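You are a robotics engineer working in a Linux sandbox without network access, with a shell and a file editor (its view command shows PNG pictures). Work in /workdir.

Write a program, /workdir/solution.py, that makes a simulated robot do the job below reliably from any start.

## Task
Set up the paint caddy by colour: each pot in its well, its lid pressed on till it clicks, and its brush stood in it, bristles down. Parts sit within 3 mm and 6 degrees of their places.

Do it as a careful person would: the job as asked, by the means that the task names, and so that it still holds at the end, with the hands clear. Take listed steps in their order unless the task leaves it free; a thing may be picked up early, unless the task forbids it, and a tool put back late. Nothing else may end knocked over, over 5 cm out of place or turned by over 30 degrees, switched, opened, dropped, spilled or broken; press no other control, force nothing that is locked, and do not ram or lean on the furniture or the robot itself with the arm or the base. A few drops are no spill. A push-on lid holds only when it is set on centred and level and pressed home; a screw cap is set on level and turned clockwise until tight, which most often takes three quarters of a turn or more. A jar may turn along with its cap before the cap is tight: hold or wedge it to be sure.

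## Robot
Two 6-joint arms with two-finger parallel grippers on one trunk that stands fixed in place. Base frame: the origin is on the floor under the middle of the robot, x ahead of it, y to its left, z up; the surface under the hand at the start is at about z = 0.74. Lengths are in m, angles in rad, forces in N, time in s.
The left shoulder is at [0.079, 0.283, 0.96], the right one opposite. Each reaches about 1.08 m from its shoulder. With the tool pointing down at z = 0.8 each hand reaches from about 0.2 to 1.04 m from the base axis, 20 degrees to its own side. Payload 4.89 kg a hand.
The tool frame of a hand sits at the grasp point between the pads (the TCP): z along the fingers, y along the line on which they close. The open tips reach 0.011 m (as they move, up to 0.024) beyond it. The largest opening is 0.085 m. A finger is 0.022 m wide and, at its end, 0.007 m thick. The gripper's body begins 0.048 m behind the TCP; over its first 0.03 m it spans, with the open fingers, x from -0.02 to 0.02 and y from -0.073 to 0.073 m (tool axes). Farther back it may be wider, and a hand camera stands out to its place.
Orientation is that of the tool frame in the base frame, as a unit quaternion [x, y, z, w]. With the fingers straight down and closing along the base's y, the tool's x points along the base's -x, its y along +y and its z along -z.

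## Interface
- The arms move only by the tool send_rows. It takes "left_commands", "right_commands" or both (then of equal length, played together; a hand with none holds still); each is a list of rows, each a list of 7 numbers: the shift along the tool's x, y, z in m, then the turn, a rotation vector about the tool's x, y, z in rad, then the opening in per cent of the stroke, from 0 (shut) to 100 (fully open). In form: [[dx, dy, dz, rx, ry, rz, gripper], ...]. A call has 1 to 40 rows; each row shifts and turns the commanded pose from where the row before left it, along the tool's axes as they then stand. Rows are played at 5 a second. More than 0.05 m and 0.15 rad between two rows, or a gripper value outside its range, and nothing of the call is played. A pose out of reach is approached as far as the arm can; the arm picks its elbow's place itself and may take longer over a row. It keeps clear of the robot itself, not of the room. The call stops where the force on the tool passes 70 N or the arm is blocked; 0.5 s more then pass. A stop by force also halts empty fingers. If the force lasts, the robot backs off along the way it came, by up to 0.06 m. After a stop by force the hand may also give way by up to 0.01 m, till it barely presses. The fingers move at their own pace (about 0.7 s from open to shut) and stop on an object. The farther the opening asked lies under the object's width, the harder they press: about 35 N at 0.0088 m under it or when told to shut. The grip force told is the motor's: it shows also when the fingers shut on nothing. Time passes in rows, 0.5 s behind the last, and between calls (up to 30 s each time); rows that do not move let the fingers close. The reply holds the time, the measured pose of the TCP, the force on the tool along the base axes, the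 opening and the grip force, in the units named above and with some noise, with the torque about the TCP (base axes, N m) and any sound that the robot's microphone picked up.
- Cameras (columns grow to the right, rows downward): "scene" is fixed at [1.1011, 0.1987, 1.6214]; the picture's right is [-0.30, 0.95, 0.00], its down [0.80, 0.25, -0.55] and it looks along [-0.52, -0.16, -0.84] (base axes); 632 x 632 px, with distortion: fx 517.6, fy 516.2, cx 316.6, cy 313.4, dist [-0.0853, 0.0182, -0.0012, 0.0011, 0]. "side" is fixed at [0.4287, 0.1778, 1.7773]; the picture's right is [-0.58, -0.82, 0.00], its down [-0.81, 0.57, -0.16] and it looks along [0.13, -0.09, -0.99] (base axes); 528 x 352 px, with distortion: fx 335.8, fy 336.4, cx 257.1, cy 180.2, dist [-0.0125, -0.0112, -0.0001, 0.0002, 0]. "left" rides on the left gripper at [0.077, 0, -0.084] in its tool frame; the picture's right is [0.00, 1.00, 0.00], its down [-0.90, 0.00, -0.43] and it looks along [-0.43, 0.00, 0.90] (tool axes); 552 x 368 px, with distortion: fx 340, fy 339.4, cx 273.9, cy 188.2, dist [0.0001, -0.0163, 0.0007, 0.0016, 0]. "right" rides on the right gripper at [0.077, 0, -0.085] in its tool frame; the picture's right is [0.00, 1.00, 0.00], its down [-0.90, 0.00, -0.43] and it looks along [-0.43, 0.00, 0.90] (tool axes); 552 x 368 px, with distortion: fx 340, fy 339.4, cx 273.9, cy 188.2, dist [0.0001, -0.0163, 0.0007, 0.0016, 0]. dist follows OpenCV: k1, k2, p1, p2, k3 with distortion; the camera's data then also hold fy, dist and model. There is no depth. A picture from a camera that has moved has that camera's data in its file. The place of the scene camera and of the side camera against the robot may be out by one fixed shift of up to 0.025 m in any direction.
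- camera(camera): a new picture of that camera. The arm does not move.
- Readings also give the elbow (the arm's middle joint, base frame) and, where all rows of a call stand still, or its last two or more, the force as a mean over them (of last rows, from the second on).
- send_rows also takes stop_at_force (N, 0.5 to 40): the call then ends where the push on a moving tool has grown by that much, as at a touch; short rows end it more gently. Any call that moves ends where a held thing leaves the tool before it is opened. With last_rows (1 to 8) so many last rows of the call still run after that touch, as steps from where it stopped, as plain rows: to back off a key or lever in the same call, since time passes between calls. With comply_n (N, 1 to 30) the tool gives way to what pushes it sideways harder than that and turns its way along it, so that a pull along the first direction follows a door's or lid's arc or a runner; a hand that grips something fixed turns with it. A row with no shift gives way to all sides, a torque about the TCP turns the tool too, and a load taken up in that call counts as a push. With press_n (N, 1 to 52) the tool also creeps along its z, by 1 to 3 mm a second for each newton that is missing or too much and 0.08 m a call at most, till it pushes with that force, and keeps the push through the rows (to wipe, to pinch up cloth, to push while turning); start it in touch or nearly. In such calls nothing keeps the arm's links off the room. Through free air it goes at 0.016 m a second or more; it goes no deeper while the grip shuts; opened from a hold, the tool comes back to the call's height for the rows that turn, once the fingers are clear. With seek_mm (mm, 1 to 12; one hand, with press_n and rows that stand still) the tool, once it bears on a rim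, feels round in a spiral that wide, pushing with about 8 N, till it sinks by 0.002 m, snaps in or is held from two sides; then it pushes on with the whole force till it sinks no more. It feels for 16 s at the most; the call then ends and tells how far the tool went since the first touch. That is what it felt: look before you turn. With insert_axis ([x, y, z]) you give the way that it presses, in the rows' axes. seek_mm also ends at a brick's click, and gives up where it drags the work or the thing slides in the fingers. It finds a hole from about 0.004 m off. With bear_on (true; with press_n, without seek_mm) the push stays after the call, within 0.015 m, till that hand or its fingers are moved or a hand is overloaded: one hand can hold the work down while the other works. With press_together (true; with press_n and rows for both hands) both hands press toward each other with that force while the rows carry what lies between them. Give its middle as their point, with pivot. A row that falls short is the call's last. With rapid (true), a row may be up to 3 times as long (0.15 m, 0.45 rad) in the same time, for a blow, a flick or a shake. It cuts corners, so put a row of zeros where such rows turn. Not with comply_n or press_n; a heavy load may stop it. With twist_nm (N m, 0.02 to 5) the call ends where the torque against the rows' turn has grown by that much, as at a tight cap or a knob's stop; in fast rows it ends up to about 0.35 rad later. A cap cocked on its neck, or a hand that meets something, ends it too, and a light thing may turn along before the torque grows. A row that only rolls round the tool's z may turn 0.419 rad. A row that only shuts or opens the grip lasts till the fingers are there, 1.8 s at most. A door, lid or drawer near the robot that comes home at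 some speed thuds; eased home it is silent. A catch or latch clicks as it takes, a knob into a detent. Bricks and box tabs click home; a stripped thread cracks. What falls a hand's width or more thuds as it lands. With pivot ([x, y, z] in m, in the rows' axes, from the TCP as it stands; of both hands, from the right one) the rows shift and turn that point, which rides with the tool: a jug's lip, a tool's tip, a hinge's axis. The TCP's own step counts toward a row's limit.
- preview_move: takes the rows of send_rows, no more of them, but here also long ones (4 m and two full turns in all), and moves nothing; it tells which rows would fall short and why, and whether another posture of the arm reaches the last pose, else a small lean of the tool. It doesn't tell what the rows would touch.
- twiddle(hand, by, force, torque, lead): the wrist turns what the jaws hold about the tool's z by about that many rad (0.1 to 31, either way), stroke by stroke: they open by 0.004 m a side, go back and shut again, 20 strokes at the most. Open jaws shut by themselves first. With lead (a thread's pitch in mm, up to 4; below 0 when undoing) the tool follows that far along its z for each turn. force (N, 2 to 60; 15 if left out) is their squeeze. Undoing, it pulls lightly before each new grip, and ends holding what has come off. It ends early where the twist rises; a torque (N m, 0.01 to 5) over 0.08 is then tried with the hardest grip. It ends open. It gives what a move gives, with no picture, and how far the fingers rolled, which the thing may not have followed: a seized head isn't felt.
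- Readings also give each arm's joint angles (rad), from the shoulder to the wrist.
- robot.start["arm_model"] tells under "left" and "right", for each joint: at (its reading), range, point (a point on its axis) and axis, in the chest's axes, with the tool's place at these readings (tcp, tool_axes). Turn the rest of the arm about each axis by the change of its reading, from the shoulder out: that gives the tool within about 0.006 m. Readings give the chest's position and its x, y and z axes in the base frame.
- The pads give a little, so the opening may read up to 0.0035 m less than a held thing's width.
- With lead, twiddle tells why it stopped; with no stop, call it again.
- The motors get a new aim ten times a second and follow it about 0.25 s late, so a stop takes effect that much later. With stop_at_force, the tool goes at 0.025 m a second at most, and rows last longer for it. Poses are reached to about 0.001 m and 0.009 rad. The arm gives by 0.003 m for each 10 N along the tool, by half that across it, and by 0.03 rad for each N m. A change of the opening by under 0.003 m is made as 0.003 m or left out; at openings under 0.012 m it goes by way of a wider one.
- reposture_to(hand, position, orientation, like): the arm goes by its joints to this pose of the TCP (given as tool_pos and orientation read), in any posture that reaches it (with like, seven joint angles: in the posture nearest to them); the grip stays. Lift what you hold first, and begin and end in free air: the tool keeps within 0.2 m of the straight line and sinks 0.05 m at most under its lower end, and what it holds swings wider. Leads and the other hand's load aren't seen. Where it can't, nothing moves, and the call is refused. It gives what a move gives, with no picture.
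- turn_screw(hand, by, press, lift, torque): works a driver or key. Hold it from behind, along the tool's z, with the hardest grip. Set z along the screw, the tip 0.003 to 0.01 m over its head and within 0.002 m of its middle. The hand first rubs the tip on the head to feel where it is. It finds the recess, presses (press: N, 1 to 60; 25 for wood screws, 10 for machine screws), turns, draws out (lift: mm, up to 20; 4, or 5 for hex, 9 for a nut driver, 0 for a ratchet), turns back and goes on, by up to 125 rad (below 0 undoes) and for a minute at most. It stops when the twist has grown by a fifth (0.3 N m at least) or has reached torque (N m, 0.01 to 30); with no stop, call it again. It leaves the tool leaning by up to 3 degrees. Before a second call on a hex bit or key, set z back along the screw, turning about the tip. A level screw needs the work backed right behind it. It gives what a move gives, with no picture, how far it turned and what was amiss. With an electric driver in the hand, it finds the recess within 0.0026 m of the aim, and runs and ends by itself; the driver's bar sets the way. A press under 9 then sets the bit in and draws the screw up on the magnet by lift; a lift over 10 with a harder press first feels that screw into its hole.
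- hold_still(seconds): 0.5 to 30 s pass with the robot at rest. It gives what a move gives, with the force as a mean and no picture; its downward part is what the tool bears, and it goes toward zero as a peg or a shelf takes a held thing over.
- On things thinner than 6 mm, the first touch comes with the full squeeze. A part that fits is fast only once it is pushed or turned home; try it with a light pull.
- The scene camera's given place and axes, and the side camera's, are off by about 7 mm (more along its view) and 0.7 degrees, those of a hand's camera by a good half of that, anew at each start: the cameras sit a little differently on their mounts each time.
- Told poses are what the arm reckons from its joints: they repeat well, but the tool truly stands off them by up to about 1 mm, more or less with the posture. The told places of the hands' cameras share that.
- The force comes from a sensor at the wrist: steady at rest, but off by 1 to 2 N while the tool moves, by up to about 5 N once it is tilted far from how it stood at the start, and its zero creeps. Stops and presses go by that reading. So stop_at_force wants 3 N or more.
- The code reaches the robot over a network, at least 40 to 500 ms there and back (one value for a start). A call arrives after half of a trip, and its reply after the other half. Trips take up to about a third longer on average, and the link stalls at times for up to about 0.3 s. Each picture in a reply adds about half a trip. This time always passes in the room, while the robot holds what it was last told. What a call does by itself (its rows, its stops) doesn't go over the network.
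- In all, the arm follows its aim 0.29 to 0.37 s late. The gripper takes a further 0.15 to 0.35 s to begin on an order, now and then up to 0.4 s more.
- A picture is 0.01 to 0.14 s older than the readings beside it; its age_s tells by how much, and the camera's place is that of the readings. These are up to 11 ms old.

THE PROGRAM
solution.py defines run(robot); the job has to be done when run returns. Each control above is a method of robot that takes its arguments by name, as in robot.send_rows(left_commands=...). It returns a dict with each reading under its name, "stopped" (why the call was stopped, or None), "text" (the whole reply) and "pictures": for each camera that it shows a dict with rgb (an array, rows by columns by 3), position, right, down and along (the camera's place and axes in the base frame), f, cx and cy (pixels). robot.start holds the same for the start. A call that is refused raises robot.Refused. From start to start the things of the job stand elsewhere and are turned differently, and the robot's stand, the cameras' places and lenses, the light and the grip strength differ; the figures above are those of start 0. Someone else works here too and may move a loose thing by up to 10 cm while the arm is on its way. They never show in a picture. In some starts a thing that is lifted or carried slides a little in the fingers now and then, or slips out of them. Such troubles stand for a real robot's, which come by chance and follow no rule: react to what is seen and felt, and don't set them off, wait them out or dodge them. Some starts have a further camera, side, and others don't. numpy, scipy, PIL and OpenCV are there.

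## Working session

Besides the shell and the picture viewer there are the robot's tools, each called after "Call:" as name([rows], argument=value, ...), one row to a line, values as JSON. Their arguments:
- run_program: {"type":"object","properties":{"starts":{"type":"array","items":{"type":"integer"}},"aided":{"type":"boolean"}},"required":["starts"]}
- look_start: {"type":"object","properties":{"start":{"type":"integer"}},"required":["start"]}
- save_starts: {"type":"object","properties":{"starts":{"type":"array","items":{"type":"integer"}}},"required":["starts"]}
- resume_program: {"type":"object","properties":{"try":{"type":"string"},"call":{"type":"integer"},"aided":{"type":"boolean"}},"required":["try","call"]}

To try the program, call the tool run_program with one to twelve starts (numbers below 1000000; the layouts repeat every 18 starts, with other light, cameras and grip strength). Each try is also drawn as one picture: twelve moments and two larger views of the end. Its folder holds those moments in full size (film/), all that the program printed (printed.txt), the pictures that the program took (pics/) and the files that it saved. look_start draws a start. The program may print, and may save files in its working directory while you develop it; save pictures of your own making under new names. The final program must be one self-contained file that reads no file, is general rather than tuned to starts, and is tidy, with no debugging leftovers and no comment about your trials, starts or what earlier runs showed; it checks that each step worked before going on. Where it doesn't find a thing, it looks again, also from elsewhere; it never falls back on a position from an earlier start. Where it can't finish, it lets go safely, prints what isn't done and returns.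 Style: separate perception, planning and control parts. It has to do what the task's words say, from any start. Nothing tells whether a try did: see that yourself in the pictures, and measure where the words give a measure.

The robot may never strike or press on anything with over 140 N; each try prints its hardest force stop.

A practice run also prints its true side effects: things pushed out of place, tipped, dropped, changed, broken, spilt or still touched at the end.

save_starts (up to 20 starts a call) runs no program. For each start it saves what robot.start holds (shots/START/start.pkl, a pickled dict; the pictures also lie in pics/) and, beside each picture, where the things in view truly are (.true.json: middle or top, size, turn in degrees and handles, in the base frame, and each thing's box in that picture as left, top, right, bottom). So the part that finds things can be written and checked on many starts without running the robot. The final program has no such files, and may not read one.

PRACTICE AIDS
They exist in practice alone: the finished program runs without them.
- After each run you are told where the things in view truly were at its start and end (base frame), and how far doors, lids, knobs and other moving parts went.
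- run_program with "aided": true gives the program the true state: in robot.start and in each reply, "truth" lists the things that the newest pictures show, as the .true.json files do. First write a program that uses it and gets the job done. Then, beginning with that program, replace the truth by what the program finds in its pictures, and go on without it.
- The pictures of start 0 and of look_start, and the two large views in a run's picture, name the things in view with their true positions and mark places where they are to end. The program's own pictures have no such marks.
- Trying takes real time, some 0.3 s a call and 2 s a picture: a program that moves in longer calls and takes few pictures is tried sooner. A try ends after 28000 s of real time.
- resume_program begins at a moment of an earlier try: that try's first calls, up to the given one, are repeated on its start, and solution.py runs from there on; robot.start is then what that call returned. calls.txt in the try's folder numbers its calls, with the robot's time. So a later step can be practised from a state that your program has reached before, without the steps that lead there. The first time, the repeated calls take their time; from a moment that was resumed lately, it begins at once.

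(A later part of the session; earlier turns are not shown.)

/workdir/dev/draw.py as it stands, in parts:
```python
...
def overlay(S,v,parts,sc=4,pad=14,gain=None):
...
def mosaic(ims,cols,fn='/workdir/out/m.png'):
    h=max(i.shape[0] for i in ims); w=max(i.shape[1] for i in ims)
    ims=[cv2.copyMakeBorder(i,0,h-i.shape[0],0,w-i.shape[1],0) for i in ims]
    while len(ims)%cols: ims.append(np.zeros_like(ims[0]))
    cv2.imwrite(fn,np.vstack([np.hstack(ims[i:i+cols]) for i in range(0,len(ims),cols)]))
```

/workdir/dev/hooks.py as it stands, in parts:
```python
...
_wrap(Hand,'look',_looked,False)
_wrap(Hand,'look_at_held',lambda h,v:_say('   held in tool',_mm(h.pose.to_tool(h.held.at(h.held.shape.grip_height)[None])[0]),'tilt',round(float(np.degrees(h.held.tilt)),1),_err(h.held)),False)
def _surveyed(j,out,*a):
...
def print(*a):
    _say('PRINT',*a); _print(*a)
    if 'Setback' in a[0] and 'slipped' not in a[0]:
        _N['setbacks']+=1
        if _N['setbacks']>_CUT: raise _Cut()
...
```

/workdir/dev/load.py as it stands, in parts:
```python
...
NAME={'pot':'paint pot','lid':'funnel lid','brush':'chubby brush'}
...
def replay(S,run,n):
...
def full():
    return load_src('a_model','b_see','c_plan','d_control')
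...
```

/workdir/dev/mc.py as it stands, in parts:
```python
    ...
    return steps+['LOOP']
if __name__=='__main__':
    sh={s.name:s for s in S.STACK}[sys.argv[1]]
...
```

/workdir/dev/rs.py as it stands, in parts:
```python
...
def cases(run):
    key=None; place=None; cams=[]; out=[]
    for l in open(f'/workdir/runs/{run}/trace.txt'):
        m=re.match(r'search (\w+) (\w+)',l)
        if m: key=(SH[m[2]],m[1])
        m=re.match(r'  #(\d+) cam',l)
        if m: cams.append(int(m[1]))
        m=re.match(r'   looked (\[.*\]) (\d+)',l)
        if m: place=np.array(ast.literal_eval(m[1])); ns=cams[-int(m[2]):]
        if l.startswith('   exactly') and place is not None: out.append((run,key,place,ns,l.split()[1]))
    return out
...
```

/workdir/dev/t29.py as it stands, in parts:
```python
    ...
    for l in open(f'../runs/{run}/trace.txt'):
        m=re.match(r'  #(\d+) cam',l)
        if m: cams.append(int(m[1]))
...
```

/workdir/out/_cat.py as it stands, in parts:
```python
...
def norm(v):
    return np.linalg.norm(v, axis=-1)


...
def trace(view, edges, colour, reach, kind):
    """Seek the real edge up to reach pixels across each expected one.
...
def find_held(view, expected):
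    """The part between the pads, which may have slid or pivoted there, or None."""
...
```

```bash
cd /workdir/dev; cat > hb.py <<'E'
"""held-brush test set"""
from load import *; from draw import *
import re
S=full()
def cases(run,what='brush'):
    n=None; out=[]; cur=None
    for l in open(f'/workdir/runs/{run}/trace.txt'):
        m=re.match(r'  #(\d+) cam',l)
        if m: n=int(m[1])
        m=re.match(r'install (\w+) (\w+)',l)
        if m: cur=m[2]; first=True
        if l.startswith('   grasped'): first=True
        if l.startswith('   held in tool') and cur==what: out.append((run,n,first)); first=False
    return out
def true_held(v,held,tr):
    """true pose: from the true middle, assuming the axis passes through the grip line's plane"""
    t=tr[f'{held.colour} {NAME[held.shape.name]}']; return np.array(t['centre']),t['tilt']
if __name__=='__main__':
    ims=[]
    for s in sys.argv[1:]:
        for run,n,first in cases(f'018_start{s}'):
            if not first: continue
            v,held,tr=replay(S,run,n); c,tilt=true_held(v,held,tr)
            f=S.find_held(v,held)
            e=(f.middle-c)*1e3
            if S.norm(e)>4:
                print(run,n,held.colour,'before',((held.middle-c)*1e3).round(1),'after',e.round(1),round(np.degrees(f.tilt),1),tilt)
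                ims.append(overlay(S,v,[(held,(255,0,0)),(f,(255,0,255))],sc=3,pad=22))
    mosaic(ims[:12],6)
E
python hb.py 36 37 38 39 40 42 43 44 45 46 47
```

```text
018_start36 514 orange before [-4.5 -2.9  0.1] after [-4.5 -2.9  0.1] 0.1 3
018_start37 396 yellow before [-2.  -1.8 -0.7] after [-1.4 -0.  -9.2] 7.0 2
018_start37 530 orange before [-3.3 -1.7  0.4] after [-5.2 -1.6 -2.3] 3.9 3
018_start37 671 orange before [-0.8  0.1 -0.7] after [-5.1 -1.8 -1.8] 4.9 0
018_start38 551 yellow before [-0.2  2.4  1.7] after [-1.9  1.6  8.2] 0.2 1
018_start38 701 orange before [-0.  -0.6  0.7] after [-1.9 -3.1  2.7] 0.2 0
018_start39 460 yellow before [-2.5 -1.1 -0.2] after [-4.5 -1.7 -2.3] 4.1 3
018_start40 399 yellow before [-0.1 -0.   0.5] after [ -1.   -1.4 -10.1] 10.3 1
018_start43 444 yellow before [-3.5 -1.8  0.2] after [-0.5 -1.7 -9.2] 6.7 3
018_start44 448 yellow before [-0.9 -0.  -0.5] after [-4.1 -2.1  8.5] 3.4 0
018_start44 584 blue before [-0.1  0.4  0. ] after [-4.2 -3.2  4.6] 0.4 1
018_start45 399 green before [-0.5 -0.9 -0. ] after [ 3.6  1.1 -3.3] 0.4 1
018_start47 459 yellow before [ 0.7 -0.2  0.1] after [-2.3 -1.5  3.6] 0.1 1
018_start47 518 blue before [ 1.7  0.7 -0.2] after [-3.2 -2.1  4.6] 0.1 1
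```

View /workdir/out/m.png

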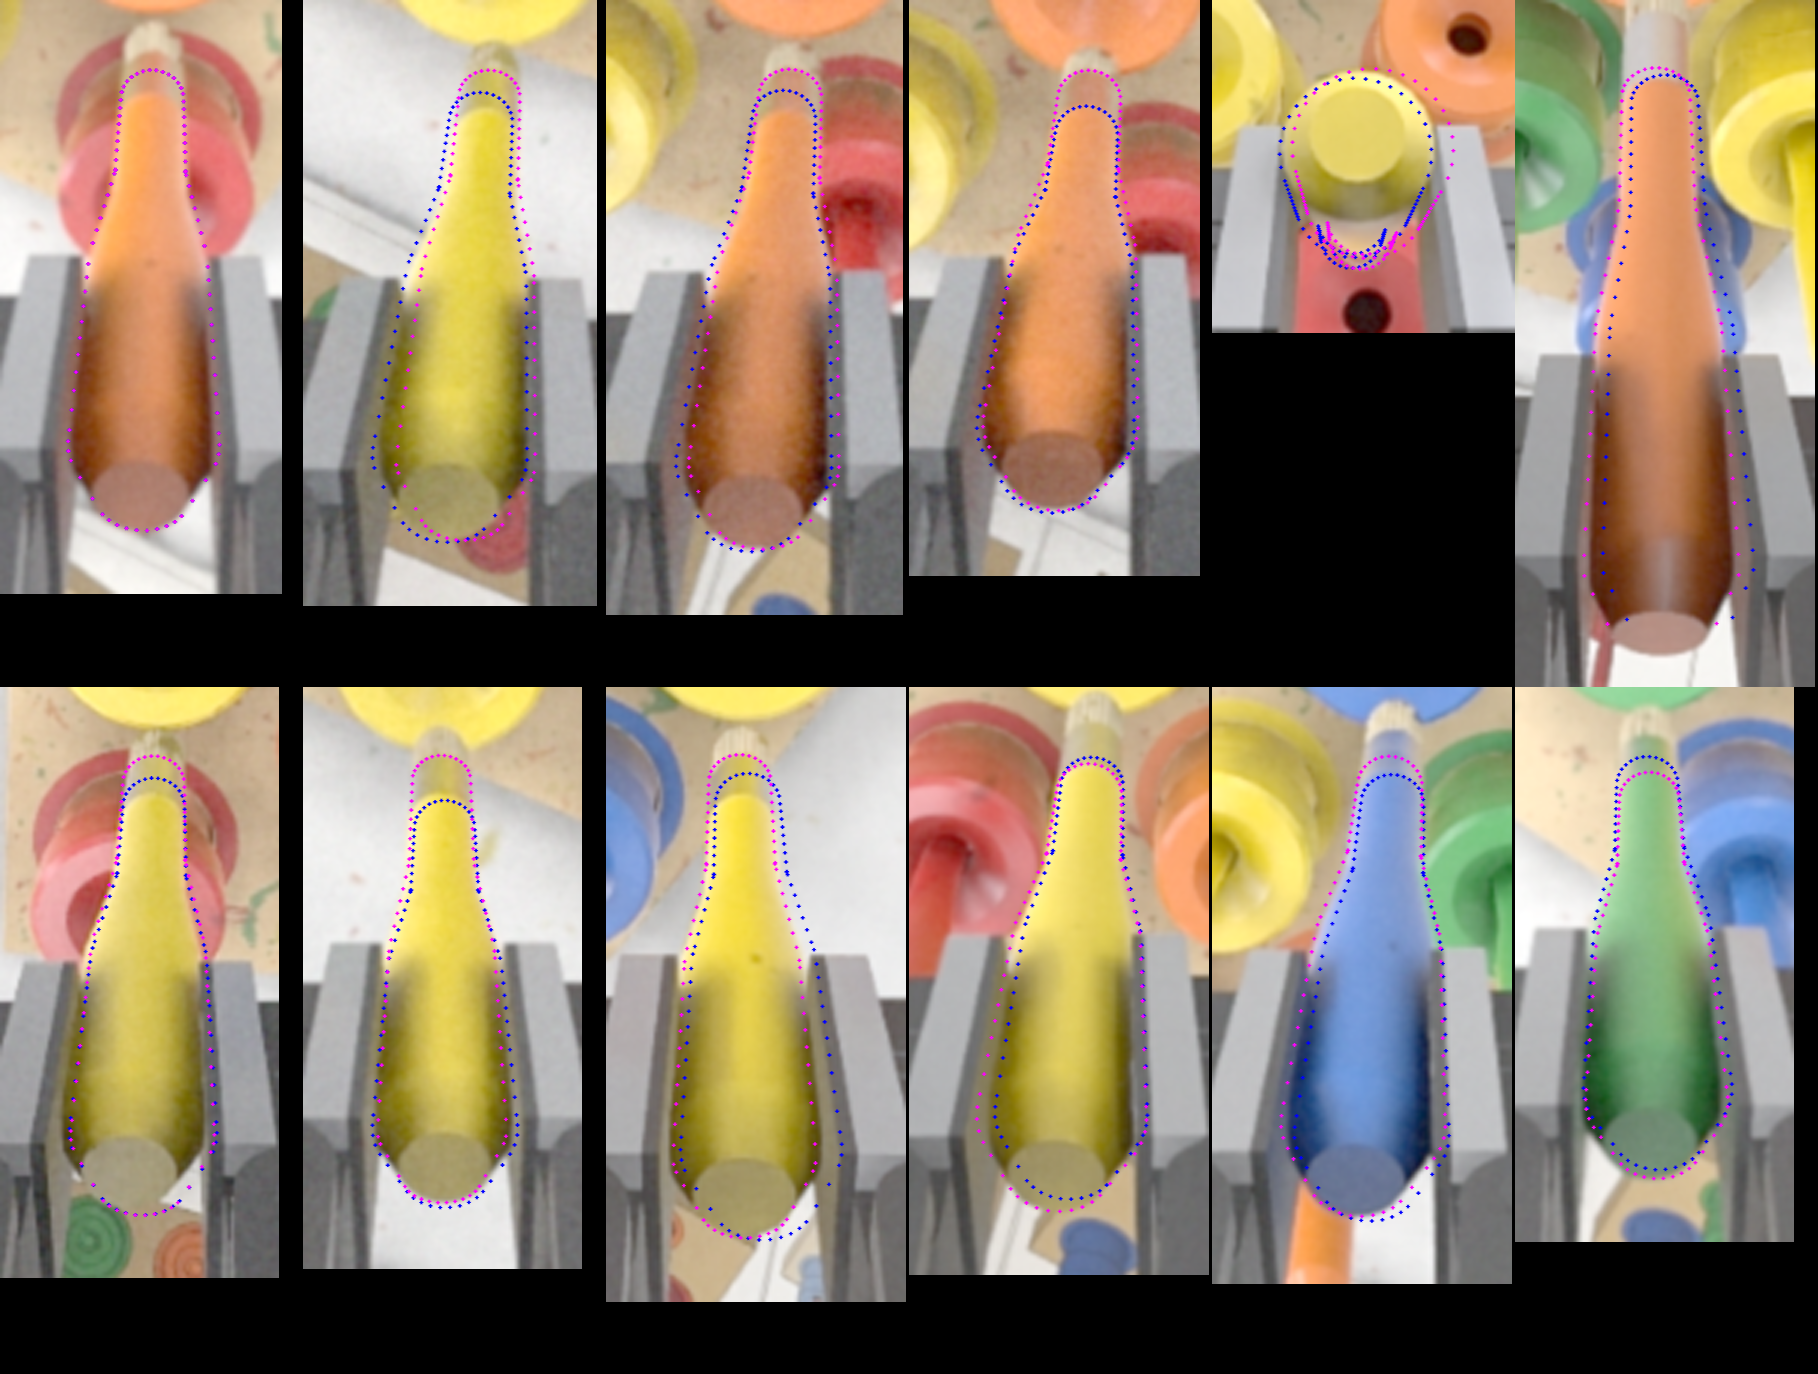

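```bash
cd /workdir; wc -l src/* dev/hooks.py; cat src/a_model.py
```

```text
  234 src/a_model.py
  848 src/b_see.py
  373 src/c_plan.py
  502 src/d_control.py
  111 dev/hooks.py
 2068 total
"""Set up the paint caddy by colour: pots into their wells, lids clicked on, brushes stood in.

The file has four parts: the model of the things, perception, planning and control.
Lengths are in metres, angles in radians, forces in newtons; all places are in the base frame.
"""

from contextlib import suppress
from copy import copy
from dataclasses import dataclass, field, replace
from itertools import product

import cv2
import numpy as np
from scipy.spatial.transform import Rotation

# =============================================================================================
# Model
# =============================================================================================

UP = np.array([0.0, 0.0, 1.0])
TABLE_Z = 0.74
COLOURS = ("red", "yellow", "blue", "orange", "green")

CADDY_HALF_SIZE = (0.135, 0.080)
CADDY_HEIGHT = 0.026
RING_RADIUS = 0.034
RACK_HALF_SIZE = (0.112, 0.021)
RACK_HEIGHT = 0.046
RACK_FLOOR = 0.006


class Trouble(Exception):
    """A step did not go as planned."""


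@dataclass(frozen=True, eq=False)
class Shape:
    """A round part. Heights count from its foot along its axis."""

    name: str
    height: float
    radius: float
    profile: tuple      # (radius, height) corners of its coloured outside, from the foot up
    mouths: tuple       # (radius, height, normal of the face round it) of each dark opening
    grip_height: float  # where the pads take it
    seat: float         # height of its foot over the table once it is in place


POT = Shape("pot", 0.055, 0.025, ((0.0235, 0.0), (0.025, 0.0015), (0.025, 0.055)),
            ((0.023, 0.055, (0.0, 1.0)),), 0.043, 0.006)
LID = Shape("lid", 0.022, 0.0285, ((0.0285, 0.0), (0.0284, 0.0198), (0.0262, 0.022)),
            ((0.007, 0.013, (-0.64, 0.77)), (0.007, 0.0005, (0.0, -1.0)), (0.0257, 0.0, (0.0, -1.0))),
            0.0145, 0.053)
BRUSH = Shape("brush", 0.142, 0.0085,
              ((0.0058, 0.047), (0.0057, 0.076), (0.0083, 0.1), (0.0083, 0.135), (0.0049, 0.142)),
              (), 0.121, 0.009)
STACK = (POT, LID, BRUSH)
ALL_KEYS = [(shape, colour) for shape in STACK for colour in COLOURS]
RING = Shape("ring", 0.0, RING_RADIUS, (), (), 0.0, CADDY_HEIGHT)


@dataclass(frozen=True, eq=False)
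class Pose:
    """Place and axes (as columns) of a tool, or arrays of them."""

    position: np.ndarray
    axes: np.ndarray

    def __getitem__(self, index):
        return Pose(self.position[index], self.axes[index])

    def shifted(self, by):
        position = self.position + by
        return Pose(position, np.broadcast_to(self.axes, position.shape + (3,)))

    def turned(self, turn, about):
        return Pose(about + turn @ (self.position - about), turn @ self.axes)

    def to_base(self, points):
        return self.position[..., None, :] + points @ np.swapaxes(self.axes, -1, -2)

    def to_tool(self, points):
        return (points - self.position[..., None, :]) @ self.axes


@dataclass(frozen=True, eq=False)
class Solid:
    """A box, or a cylinder along its third axis."""

    centre: np.ndarray
    axes: np.ndarray
    half_size: tuple
    cylinder: bool = False

    def distance(self, points):
        local = np.abs((points - self.centre) @ self.axes)
        if self.cylinder:
            local = np.stack([norm(local[..., :2]), local[..., 2]], axis=-1)
        beyond = local - self.half_size
        return norm(np.maximum(beyond, 0)) + np.minimum(beyond.max(axis=-1), 0)


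@dataclass(frozen=True, eq=False)
class Part:
    """A pot, lid or brush somewhere."""

    shape: Shape
    colour: str
    foot: np.ndarray
    axis: np.ndarray = field(default_factory=UP.copy)

    def __str__(self):
        return f"{self.colour} {self.shape.name}"

    @property
    def key(self):
        return self.shape, self.colour

    @property
    def middle(self):
        return self.at(self.shape.height / 2)

    @property
    def tilt(self):
        return angle_between(self.axis, UP)

    @property
    def lowest(self):
        ends = min(self.foot[2], self.at(self.shape.height)[2])
        return max(ends - self.shape.radius * np.sin(self.tilt), TABLE_Z)

    @property
    def solid(self):
        return Solid(self.middle, turn_onto(UP, self.axis),
                     (self.shape.radius, self.shape.height / 2), cylinder=True)

    def at(self, height):
        return self.foot + height * self.axis

    def matches(self, other, shift, turn):
        return norm(self.middle - other.middle) < shift and angle_between(self.axis, other.axis) < turn

    def carried(self, start, end):
        """Where the part gets to when a tool that holds it goes from start to end."""
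        turn = end.axes @ start.axes.T
        return replace(self, foot=end.position + turn @ (self.foot - start.position),
                       axis=turn @ self.axis)


def endwise(part, axes):
    """Whether a tool with these axes closes on a part's ends rather than on its sides."""
    return abs(dot(part.axis, axes[:, 1])) > 0.7


def span(part, axes):
    """A part's width between the pads of a tool with these axes."""
    return part.shape.height if endwise(part, axes) else 2 * part.shape.radius


def centred(part, tool):
    """A part as it sits once the pads have closed on it."""
    closing = tool.axes[:, 1]
    along = dot(part.axis, closing) * closing
    axis = unit(along if endwise(part, tool.axes) else part.axis - along)
    middle = part.middle - dot(part.middle - tool.position, closing) * closing
    return replace(part, foot=middle - part.shape.height / 2 * axis, axis=axis)


def dot(a, b):
    return np.sum(a * b, axis=-1)


def norm(v):
    return np.linalg.norm(v, axis=-1)


def unit(v):
    return v / (norm(v)[..., None] + 1e-12)


def level(v):
    return v * [1.0, 1.0, 0.0]


def angle_between(a, b):
    return np.arccos(np.clip(dot(a, b), -1.0, 1.0))


def wrapped(angle):
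    return (angle + np.pi) % (2 * np.pi) - np.pi


def turn_by(vector):
    return Rotation.from_rotvec(vector).as_matrix()


def vector_of(turn):
    return Rotation.from_matrix(turn).as_rotvec()


def turn_onto(a, b):
    """The least turn that takes direction a to direction b."""
    about = np.cross(a, b)
    if norm(about) < 1e-9:
        about = np.cross(a, [1.0, 0.0, 0.0])
    return turn_by(unit(about) * angle_between(a, b))


def circle(count):
    """Unit vectors evenly round the vertical."""
    angles = np.arange(count) * 2 * np.pi / count
    return np.stack([np.cos(angles), np.sin(angles), np.zeros(count)], axis=-1)


def grid(*ranges):
    return np.stack(np.meshgrid(*ranges, indexing="ij"), axis=-1).reshape(-1, len(ranges))


def block_round(points, half_size, height):
    """A box on the table, centred on some points and lying along them."""
    spread = level(points - points.mean(axis=0))
    along = np.linalg.svd(spread)[2][0]
    axes = np.column_stack([along, np.cross(UP, along), UP])
    local = points @ axes
    centre = level(axes @ (local.min(axis=0) + local.max(axis=0)) / 2)
    return Solid(centre + (TABLE_Z + height / 2) * UP, axes, (*half_size, height / 2))


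def tip_depth(width):
    """How far the finger tips reach beyond the TCP at an opening."""
    link = 0.057
    sine = 0.652 - (0.085 - width) / (2 * link)
    return 0.011 + link * (np.sqrt(1 - sine ** 2) - np.sqrt(1 - 0.652 ** 2))
```

```bash
cd /workdir; sed -n 1,480p src/b_see.py
```

```text
# =============================================================================================
# Perception
# =============================================================================================

WOOD, PLAIN, HIDDEN = 5, 6, 7
HUES = {"red": (-20, 7), "orange": (7, 25), "yellow": (41, 70), "green": (90, 165),
        "blue": (200, 250)}
PAINT = {"red": (0.96, 0.19, 0.19), "orange": (1.17, 0.42, 0.16), "yellow": (1.2, 0.98, 0.2),
         "green": (0.24, 0.7, 0.28), "blue": (0.22, 0.43, 1.03)}


def finger_corners(tool, width):
    tip, half = tip_depth(width), width / 2
    pad = grid((-0.014, 0.014), (half - 0.003, half + 0.015), (tip - 0.04, tip + 0.004))
    link = grid((-0.02, 0.02), (half - 0.003, half + 0.04), (tip - 0.065, tip - 0.032))
    return [tool.to_base(box * [1, side, 1]) for box in (pad, link) for side in (-1, 1)]


def part_corners(part, margin=0.001):
    rim = (part.shape.radius + margin) * circle(16) @ turn_onto(UP, part.axis).T
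    return np.vstack([part.at(-margin) + rim, part.at(part.shape.height + margin) + rim])


def face_points(card):
    shares = grid(np.linspace(-1, 1, 7), np.linspace(-1, 1, 41), [1])
    points = card.centre + shares * card.half_size @ card.axes.T
    return points[points[:, 2] > TABLE_Z + 0.005]


class View:
    """A hand camera's picture, white-balanced and sorted into colours."""

    def __init__(self, picture, tool, width, mount, white=None):
        self.tool, self.width = tool, width
        self.focal = np.array([picture["f"], picture.get("fy", picture["f"])])
        self.centre = np.array([picture["cx"], picture["cy"]])
        self.distortion = np.array(picture.get("dist", np.zeros(5)), float)
        u, _, vt = np.linalg.svd(np.array([picture[k] for k in ("right", "down", "along")]).T)
        self.told = Pose(np.array(picture["position"], float), u @ vt)
        self.remount(mount)

        rgb = picture["rgb"].astype(np.float32)
        self.white = self._white(rgb, white)
        self.rgb = cv2.GaussianBlur(rgb, (0, 0), 0.6) / self.white
        self.brightness = self.rgb.max(axis=2)
        self.fingers = self._cover(finger_corners(tool, width))
        self.labels = self._labels()

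    def remount(self, mount):
        """Correct the told camera pose by a shift and a turn in its own axes."""
        self.eye = self.told.position + self.told.axes @ mount[:3]
        self.axes = self.told.axes @ turn_by(mount[3:])

    @staticmethod
    def _white(rgb, before):
        pixels = rgb[::4, ::4].reshape(-1, 3)
        top = pixels.max(axis=1)
        grey = pixels[(pixels.min(axis=1) > 0.78 * top) & (top > 70)]
        if before is None:
            return np.median(grey if len(grey) else pixels, axis=0)
        if len(grey) < 0.2 * len(pixels):
            return before
        return before * np.median(grey / before)

    def _labels(self):
        hue, saturation, value = cv2.split(
            cv2.cvtColor(cv2.GaussianBlur(self.rgb, (0, 0), 0.6), cv2.COLOR_RGB2HSV))
        hue = np.where(hue > 300, hue - 360, hue)
        labels = np.where(self.fingers, HIDDEN, PLAIN).astype(np.uint8)
        tinted = (saturation > 0.25) & (saturation * value > 0.06)
        labels[tinted & (hue > 25) & (hue < 45)] = WOOD
        for index, colour in enumerate(COLOURS):
            low, high = HUES[colour]
            least = 0.47 if colour == "yellow" else 0.33
            labels[tinted & (hue > low) & (hue <= high) & (saturation > least)] = index
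        return labels

    def _cover(self, bodies):
        """The pixels that some convex bodies cover."""
        mask = np.zeros(self.brightness.shape, np.uint8)
        for corners in bodies:
            cv2.fillConvexPoly(mask, cv2.convexHull(self.project(corners).astype(np.int32)), 1)
        return mask > 0

    def hide(self, part):
        self.labels[self._cover([part_corners(part)])] = HIDDEN

    def ignoring(self, parts, card, colour):
        """A copy that hides the card, and these parts except where colour lies in front of them."""
        bodies = [part_corners(part, 0.003) for part in parts]
        alike = [body for body, part in zip(bodies, parts)
                 if norm(unit(np.array(PAINT[part.colour])) - unit(np.array(PAINT[colour]))) < 0.2]
        alike += [face_points(card)] if card else []
        hidden = self._cover(alike) | self._cover(bodies) & (self.labels != COLOURS.index(colour))
        view = copy(self)
        view.labels = np.where(hidden, HIDDEN, self.labels)
        return view

    def share_in_sight(self, poses, points, width, held):
        """The share of some points that this camera would see from each of several tool poses.

        held is what the fingers hold, placed as if the tool stood where it did for this picture.
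        """
        bodies = finger_corners(self.tool, width) + ([part_corners(held)] if held else [])
        clear = ~self._cover(bodies)
        return self._lookup(clear, self.tool.to_base(poses.to_tool(points)), False).mean(axis=-1)

    def project(self, points):
        local = (points - self.eye) @ self.axes
        flat = np.clip(local[..., :2] / np.maximum(local[..., 2:], 1e-3), -1.5, 1.5)
        x, y = flat[..., 0], flat[..., 1]
        k1, k2, p1, p2, k3 = self.distortion
        r2 = x * x + y * y
        scale = 1 + r2 * (k1 + r2 * (k2 + r2 * k3))
        bent = np.stack([x * scale + 2 * p1 * x * y + p2 * (r2 + 2 * x * x),
                         y * scale + 2 * p2 * x * y + p1 * (r2 + 2 * y * y)], axis=-1)
        return bent * self.focal + self.centre

    def rays(self, pixels):
        matrix = np.eye(3)
        matrix[[0, 1], [0, 1]], matrix[:2, 2] = self.focal, self.centre
        flat = cv2.undistortPoints(np.asarray(pixels, float).reshape(-1, 1, 2), matrix,
                                   self.distortion).reshape(-1, 2)
        return unit(np.c_[flat, np.ones(len(flat))] @ self.axes.T)

    def onto_height(self, pixels, z):
        rays = self.rays(pixels)
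        return self.eye + rays * ((z - self.eye[2]) / np.minimum(rays[:, 2:], -0.05))

    def pixel_size(self, points):
        """Metres for each pixel at these points."""
        return np.maximum((points - self.eye) @ self.axes[:, 2], 1e-3) / self.focal[0]

    def _lookup(self, image, points, outside):
        column, row = np.moveaxis(np.rint(self.project(points)).astype(int), -1, 0)
        height, width = image.shape
        inside = (column > 0) & (column < width - 1) & (row > 0) & (row < height - 1)
        return np.where(inside, image[row.clip(0, height - 1), column.clip(0, width - 1)], outside)

    def labels_at(self, points):
        return self._lookup(self.labels, points, HIDDEN)

    def fingers_at(self, points):
        return self._lookup(self.fingers, points, False)

    def brightness_at(self, points):
        return self._lookup(self.brightness, points, 0.0)

    def rgb_at(self, points):
        pixels = self.project(points).astype(np.float32)
        return cv2.remap(self.rgb, pixels[..., 0], pixels[..., 1], cv2.INTER_CUBIC,
                         borderMode=cv2.BORDER_REPLICATE)

    def blobs(self, colour, least=60):
        """The pixels (column, row) of each patch of a colour, with its holes filled."""
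        mask = (self.labels == COLOURS.index(colour)).astype(np.uint8)
        mask = cv2.morphologyEx(mask, cv2.MORPH_OPEN, np.ones((3, 3), np.uint8))
        borders, _ = cv2.findContours(mask, cv2.RETR_EXTERNAL, cv2.CHAIN_APPROX_SIMPLE)
        patches = [np.argwhere(cv2.drawContours(0 * mask, [border], 0, 1, cv2.FILLED))[:, ::-1]
                   for border in borders]
        return [pixels for pixels in patches if len(pixels) >= least]


# ---- edges ----------------------------------------------------------------------------------

@dataclass
class Edges:
    """Points where a picture should show an edge, and the way across it, outward."""

    points: np.ndarray
    across: np.ndarray
    valid: np.ndarray


def _edges(eye, points, tangents, outward, valid):
    across = unit(np.cross(points - eye, tangents))
    return Edges(points, across * np.sign(dot(across, outward))[..., None], valid)


def _eye_frame(feet, axes, eye):
    """The eye's height and distance from each axis, and directions round it from the eye's side."""
    height = dot(eye - feet, axes)
    sideways = eye - feet - height[:, None] * axes + 1e-7 * np.cross(axes, [0.3, 0.9, 0.1])
    toward = unit(sideways)
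    beside = np.cross(axes, toward)

    def directions(azimuths):
        cos, sin = np.cos(azimuths)[..., None], np.sin(azimuths)[..., None]
        return (cos * toward[:, None] + sin * beside[:, None],
                cos * beside[:, None] - sin * toward[:, None])

    return height[:, None], norm(sideways)[:, None], directions


def _top_glares(shape, height, distance):
    """Whether the eye sees a flat top at so low an angle that it looks pale."""
    return (height > shape.height) & (height - shape.height < 0.65 * distance) & (not shape.mouths)


def outline_edges(shape, feet, axes, eye, count):
    """The silhouette of a shape in each of several poses."""
    height, distance, directions = _eye_frame(feet, axes, eye)
    foot, axis = feet[:, None], axes[:, None]
    corners = np.array(shape.profile)
    slopes = unit(np.diff(corners, axis=0))
    normals = np.vstack([(0, -1), slopes[:, ::-1] * (1, -1), (0, 1)])
    pieces = []

    for (r, h), below, above in zip(corners, normals[:-1], normals[1:]):
        steps = max(8, int(count * np.sqrt(r / 0.025)))
        azimuths = (np.arange(steps)[None] + 0.5) * 2 * np.pi / steps
        radial, tangent = directions(azimuths)
        facing = [n[0] * (distance * np.cos(azimuths) - r) + n[1] * (height - h) > 0
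                  for n in (below, above)]
        outward = (below + above)[0] * radial + (below + above)[1] * axis
        unclear = _top_glares(shape, height, distance) & (h == shape.height)
        pieces.append((foot + r * radial + h * axis, tangent, outward,
                       (facing[0] != facing[1]) & ~unclear))

    for start, end, slope, n in zip(corners[:-1], corners[1:], slopes, normals[1:-1]):
        steps = int(norm(end - start) * count / 0.2)
        if steps:
            r, h = (start + np.outer((np.arange(steps) + 0.5) / steps, end - start)).T
            cosine = (n[0] * r - n[1] * (height - h)) / (n[0] * distance)
            for side in (-1, 1):
                radial, _ = directions(side * np.arccos(np.clip(cosine, -1, 1)))
                pieces.append((foot + r[:, None] * radial + h[:, None] * axis,
                               slope[0] * radial + slope[1] * axis,
                               n[0] * radial + n[1] * axis, np.abs(cosine) < 1))
    return _edges(eye, *(np.concatenate(column, axis=1) for column in zip(*pieces)))


def mouth_edges(shape, feet, axes, eye, count):
    """The rims of a shape's dark openings in each of several poses."""
    height, distance, directions = _eye_frame(feet, axes, eye)
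    azimuths = (np.arange(count)[None] + 0.5) * 2 * np.pi / count
    radial, tangent = directions(azimuths)
    pieces = []
    for r, h, n in shape.mouths:
        facing = n[0] * (distance * np.cos(azimuths) - r) + n[1] * (height - h)
        pieces.append((feet[:, None] + r * radial + h * axes[:, None], tangent, radial,
                       facing > 0.05 * np.hypot(height, distance)))
    return _edges(eye, *(np.concatenate(column, axis=1) for column in zip(*pieces)))


def glare_edges(shape, feet, axes, eye, count):
    """The near rim of a shape's top, in those of several poses in which the top glares."""
    height, distance, directions = _eye_frame(feet, axes, eye)
    radial, tangent = directions(np.linspace(-0.9, 0.9, count // 4)[None])
    r, h = shape.profile[-1]
    return _edges(eye, feet[:, None] + r * radial + h * axes[:, None], tangent,
                  axes[:, None] - radial, _top_glares(shape, height, distance).repeat(count // 4, 1))


def ring_edges(centre, eye, radius=RING_RADIUS, count=48):
    radial = circle(count)[None]
    return _edges(eye, centre + radius * radial, np.cross(UP, radial), radial,
                  np.ones((1, count), bool))


def trace(view, edges, colour, reach, kind):
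    """Seek the real edge up to reach pixels across each expected one.

    At an "outline" the colour ends, at a "ring" it gives way to wood, and at a "mouth" or a
    "glare" it goes from dark to light.
    Gives the points and directions where one was found, how many metres outward it lies,
    and how many points were in view.
    """
    points, across = edges.points[edges.valid], edges.across[edges.valid]
    if not len(points):
        return points, across, np.zeros(0), 0
    step, gap = 0.5, 4
    offsets = np.arange(-reach - gap * step, reach + (gap + 0.5) * step, step)
    size = view.pixel_size(points)
    lines = points[:, None] + (offsets * size[:, None])[..., None] * across[:, None]
    rgb, labels = view.rgb_at(lines), view.labels_at(lines)
    change = rgb[:, gap + 2:2 - gap] - rgb[:, gap - 2:-gap - 2]
    inner, outer = labels[:, :-2 * gap], labels[:, 2 * gap:]
    index = COLOURS.index(colour)
    favour = 1.0
    if kind in ("mouth", "glare"):
        strength, allowed = change.sum(axis=2) / np.sqrt(3), (inner != HIDDEN) & (outer != HIDDEN)
        favour = np.where(labels[:, 2 * gap + 2:] == index, 6.0, 1.0)
    elif kind == "ring":
        strength, allowed = norm(change), (inner == index) & (outer == WOOD)
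    else:
        off_colour = norm(unit(rgb) - unit(np.array(PAINT[colour])))
        fades = off_colour[:, 2 * gap:] - off_colour[:, :-2 * gap] > 0.06
        strength = norm(change)
        allowed = fades & (inner != HIDDEN) & (outer != index) & (outer != HIDDEN)

    before, here, after = strength[:, :-2], strength[:, 1:-1], strength[:, 2:]
    peaks = (here >= before) & (here > after) & (here > 0.045) & allowed[:, 1:-1]
    nearness = favour / (1 + (offsets[gap + 1:-gap - 1] / reach) ** 2)
    best = np.arange(len(points)), np.argmax(peaks * here * nearness, axis=1)
    between = 0.5 * (before - after)[best] / np.minimum((before - 2 * here + after)[best], -1e-9)
    distance = (offsets[gap + 1 + best[1]] + step * between) * size
    middle = len(offsets) // 2
    in_view = np.all(labels[:, middle - gap:middle + gap + 1] != HIDDEN, axis=1)
    if kind == "outline":
        in_view &= ~view.fingers_at(lines[:, middle + gap])
    found = peaks[best] & in_view
    return points[found], across[found], distance[found], int(in_view.sum())


def robust_step(jacobian, misfit, spread, so_far, tolerance):
    """Least-squares step that ignores outliers; misfits are in pixels, spread is the prior's."""
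    step, weights = np.zeros(len(spread)), np.ones(len(misfit))
    prior = 0.3 / np.asarray(spread) ** 2
    for _ in range(8):
        weighted = jacobian.T * weights
        step = np.linalg.solve(weighted @ jacobian + np.diag(prior),
                               weighted @ misfit - prior * so_far)
        weights = 1 / (1 + ((misfit - jacobian @ step) / tolerance) ** 2) ** 2
    return step, misfit - jacobian @ step


# ---- pots, lids and brushes -----------------------------------------------------------------

FARTHEST_SHIFT = 0.14

# How freely a fit may shift a part along three axes and turn it about them.
STANDING = (0.01, 0.01, 0.0003, 1e-6, 1e-6, 1e-6)
SLIDING = (0.003, 0.003, 0.01, 0.003, 1e-6, 1e-6)
IN_GRIP = (0.003, 0.003, 0.01, 0.003, 0.2, 1e-6)
RESTING = (0.004, 0.004, 0.0005, 0.01, 0.01, 0.05)
ANY_POSE = (0.01, 0.01, 0.01, 0.2, 0.2, 0.2)


@dataclass
class Sighting:
    """A fitted part, and the shares of its edges that the pictures confirm or should have shown."""

    part: Part
    outline: float
    mouth: float
    mouth_missing: float

    @property
    def score(self):
        return self.outline + self.mouth


def fit_part(views, part, spread, axes=np.eye(3), reaches=(6, 4, 2.5, 2.5)):
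    """Move a part onto its edges; spread says how freely it shifts and turns about the axes."""
    kinds = [("outline", outline_edges, 1.0),
             ("mouth", mouth_edges, 1.5) if part.shape.mouths else ("glare", glare_edges, 1.0)]
    so_far = np.zeros(6)
    for reach in reaches:
        pivot = part.at(part.shape.grip_height)
        rows, misfits, origins, in_view = [], [], [], dict.fromkeys(("outline", "mouth", "glare"), 0)
        for view in views:
            for kind, expected, weight in kinds:
                edges = expected(part.shape, part.foot[None], part.axis[None], view.eye, 48)
                points, across, distance, count = trace(view, edges, part.colour, reach, kind)
                scale = weight / view.pixel_size(points)
                rows.append(np.c_[across @ axes, np.cross(points - pivot, across) @ axes]
                            * scale[:, None])
                misfits.append(distance * scale)
                origins += [kind] * len(points)
                in_view[kind] += count
        step, left = robust_step(np.vstack(rows), np.concatenate(misfits), spread, so_far,
                                 0.4 * reach)
        so_far += step
        turn = turn_by(axes @ step[3:])
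        part = replace(part, foot=pivot + axes @ step[:3] + turn @ (part.foot - pivot),
                       axis=turn @ part.axis)
    tolerance = max(1.5, 0.0007 / views[0].pixel_size(part.middle))
    confirmed = np.array(origins, str)[np.abs(left) < tolerance]
    outline, mouth = (np.sum(confirmed == kind) for kind in ("outline", "mouth"))
    mouth_due = max(in_view["mouth"], 30)
    return Sighting(part, outline / max(in_view["outline"], 30), mouth / mouth_due,
                    (in_view["mouth"] - mouth) / mouth_due)


def likeness(view, shape, colour, feet, axes, slack=0.0025, mouths=True):
    """How well the picture agrees with each of several poses of a part, up to 1."""
    index = COLOURS.index(colour)

    def agreement(edges, agrees):
        margin = np.maximum(slack, 2.2 * view.pixel_size(edges.points))[..., None] * edges.across
        inner, outer = edges.points - margin, edges.points + margin
        seen = edges.valid & (view.labels_at(inner) != HIDDEN) & (view.labels_at(outer) != HIDDEN)
        return (np.sum(seen * agrees(inner, outer), axis=1)
                / np.maximum(seen.sum(axis=1), 0.6 * edges.valid.sum(axis=1) + 1))

    def colour_ends(inner, outer):
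        return (view.labels_at(inner) == index) * 1.0 - (view.labels_at(outer) == index)

    def darker_inside(inner, outer):
        inside = view.brightness_at(inner)
        return (view.brightness_at(outer) > 1.25 * inside) & (inside < 0.7 * max(PAINT[colour]))

    score = agreement(outline_edges(shape, feet, axes, view.eye, 14), colour_ends)
    if mouths and shape.mouths:
        mouth = agreement(mouth_edges(shape, feet, axes, view.eye, 16), darker_inside)
        score += (mouth - score) * (0.6 if shape is POT else 0.35)
    return score


def mouth_darkness(view, part):
    """Brightness of a part's opening, as a share of that of its colour in full light."""
    radius, height, _ = part.shape.mouths[0]
    spots = part.at(height) + 0.5 * radius * circle(8) @ turn_onto(UP, part.axis).T
    return np.median(view.brightness_at(spots)) / max(PAINT[part.colour])


def convincing(view, sighting, stacked=False):
    """Whether the picture really shows the part; stacked, it partly merges with its own colour."""
    part = sighting.part
    least = {POT: 0.25, LID: 0.75, BRUSH: 0.7}[part.shape] * (0.45 if stacked else 1)
    if sighting.outline < least:
        return False
    return part.shape is BRUSH or (sighting.mouth > 0.68 and mouth_darkness(view, part) < 0.5)


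def find_upright(view, shape, colour, z, near=None, stacked=False):
    """Sightings of an upright part with its foot at height z, the best first."""
    found = []
    sighted_at = z + (shape.mouths[0][1] if shape.mouths else shape.grip_height)
    cell = 0.002 if shape is BRUSH else 0.003
    for pixels in view.blobs(colour):
        places = view.onto_height(pixels[::max(1, len(pixels) // 3000)], sighted_at)[:, :2]
        if near is not None:
            places = places[norm(places - near[:2]) < FARTHEST_SHIFT]
        places = np.unique(np.rint(places / cell), axis=0) * cell
        if not 12 < len(places) < 5000:
            continue
        feet = np.c_[places, np.full(len(places), z)]
        score = likeness(view, shape, colour, feet, np.tile(UP, (len(feet), 1)))
        for _ in range(3 if stacked else 1):
            if score.max() > (0.3 if stacked else 0.4 if shape is BRUSH else 0.6):
                foot = feet[score.argmax()]
                sighting = fit_part([view], Part(shape, colour, foot), STANDING)
                if convincing(view, sighting, stacked):
                    found.append(sighting)
                score[norm(feet - foot) < 0.005] = 0
    return sorted(found, key=lambda sighting: -sighting.score)


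def shows_handle(views, brush):
    """Whether a standing brush's handle shows in its colour, and ends where it should."""
    def coloured(views, low, high):
        points = brush.at(np.linspace(low, high, 8)[:, None, None]) + 0.004 * circle(6)
        labels = np.array([view.labels_at(points) for view in views])
        return np.sum(labels == COLOURS.index(brush.colour)) / max(np.sum(labels != HIDDEN), 24)

    without = [view.ignoring([brush], None, brush.colour) for view in views]
    return coloured(views, 0.09, 0.135) > 0.65 and coloured(without, 0.148, 0.158) < 0.4


def find_resting(view, expected):
    """A part as it shows from close by, if it still rests where it was; else None."""
    sighting = fit_part([view], expected, RESTING, reaches=(12, 8, 4, 2.5))
    part = sighting.part
    if part.shape is BRUSH:
        part = replace(part, foot=part.at(dot(expected.middle - part.middle, part.axis)))
    return part if sighting.score > 0.4 and part.matches(expected, 0.007, 0.15) else None


def find_held(view, expected):
    """The part between the pads, which may have slid or pivoted there, or None."""
    shape, tool = expected.shape, view.tool
    pivot = expected.at(shape.grip_height)
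    options = grid(np.arange(-0.012, 0.013, 0.002), np.arange(-0.012, 0.025, 0.002),
                   np.arange(-0.6, 0.61, 0.03 if shape is BRUSH else 0.1))
    axes = turn_by(options[:, 2:] * tool.axes[:, 1]) @ expected.axis
    feet = pivot + options[:, :2] @ tool.axes[:, ::2].T - shape.grip_height * axes
    score = likeness(view, shape, expected.colour, feet, axes)
    best = np.argmax(score - norm(options * (6, 3, 0.15)))
    kept, moved = (fit_part([view], start, IN_GRIP, tool.axes, (8, 6, 4, 4, 2.5, 2.5))
                   for start in (expected, replace(expected, foot=feet[best], axis=axes[best])))
    free = moved if moved.score > kept.score + 0.05 else kept
    if angle_between(free.part.axis, expected.axis) < {POT: 0.045, LID: 0.07, BRUSH: 0.04}[shape]:
        foot = free.part.at(shape.grip_height) - shape.grip_height * expected.axis
        free = fit_part([view], replace(expected, foot=foot), SLIDING, tool.axes, (2.5, 2.5))
    if free.score > (0.5 if shape is BRUSH else 0.9):
        return free.part
    handle = view.labels_at(expected.at(np.linspace(0.06, 0.135, 20)[:, None]))
```

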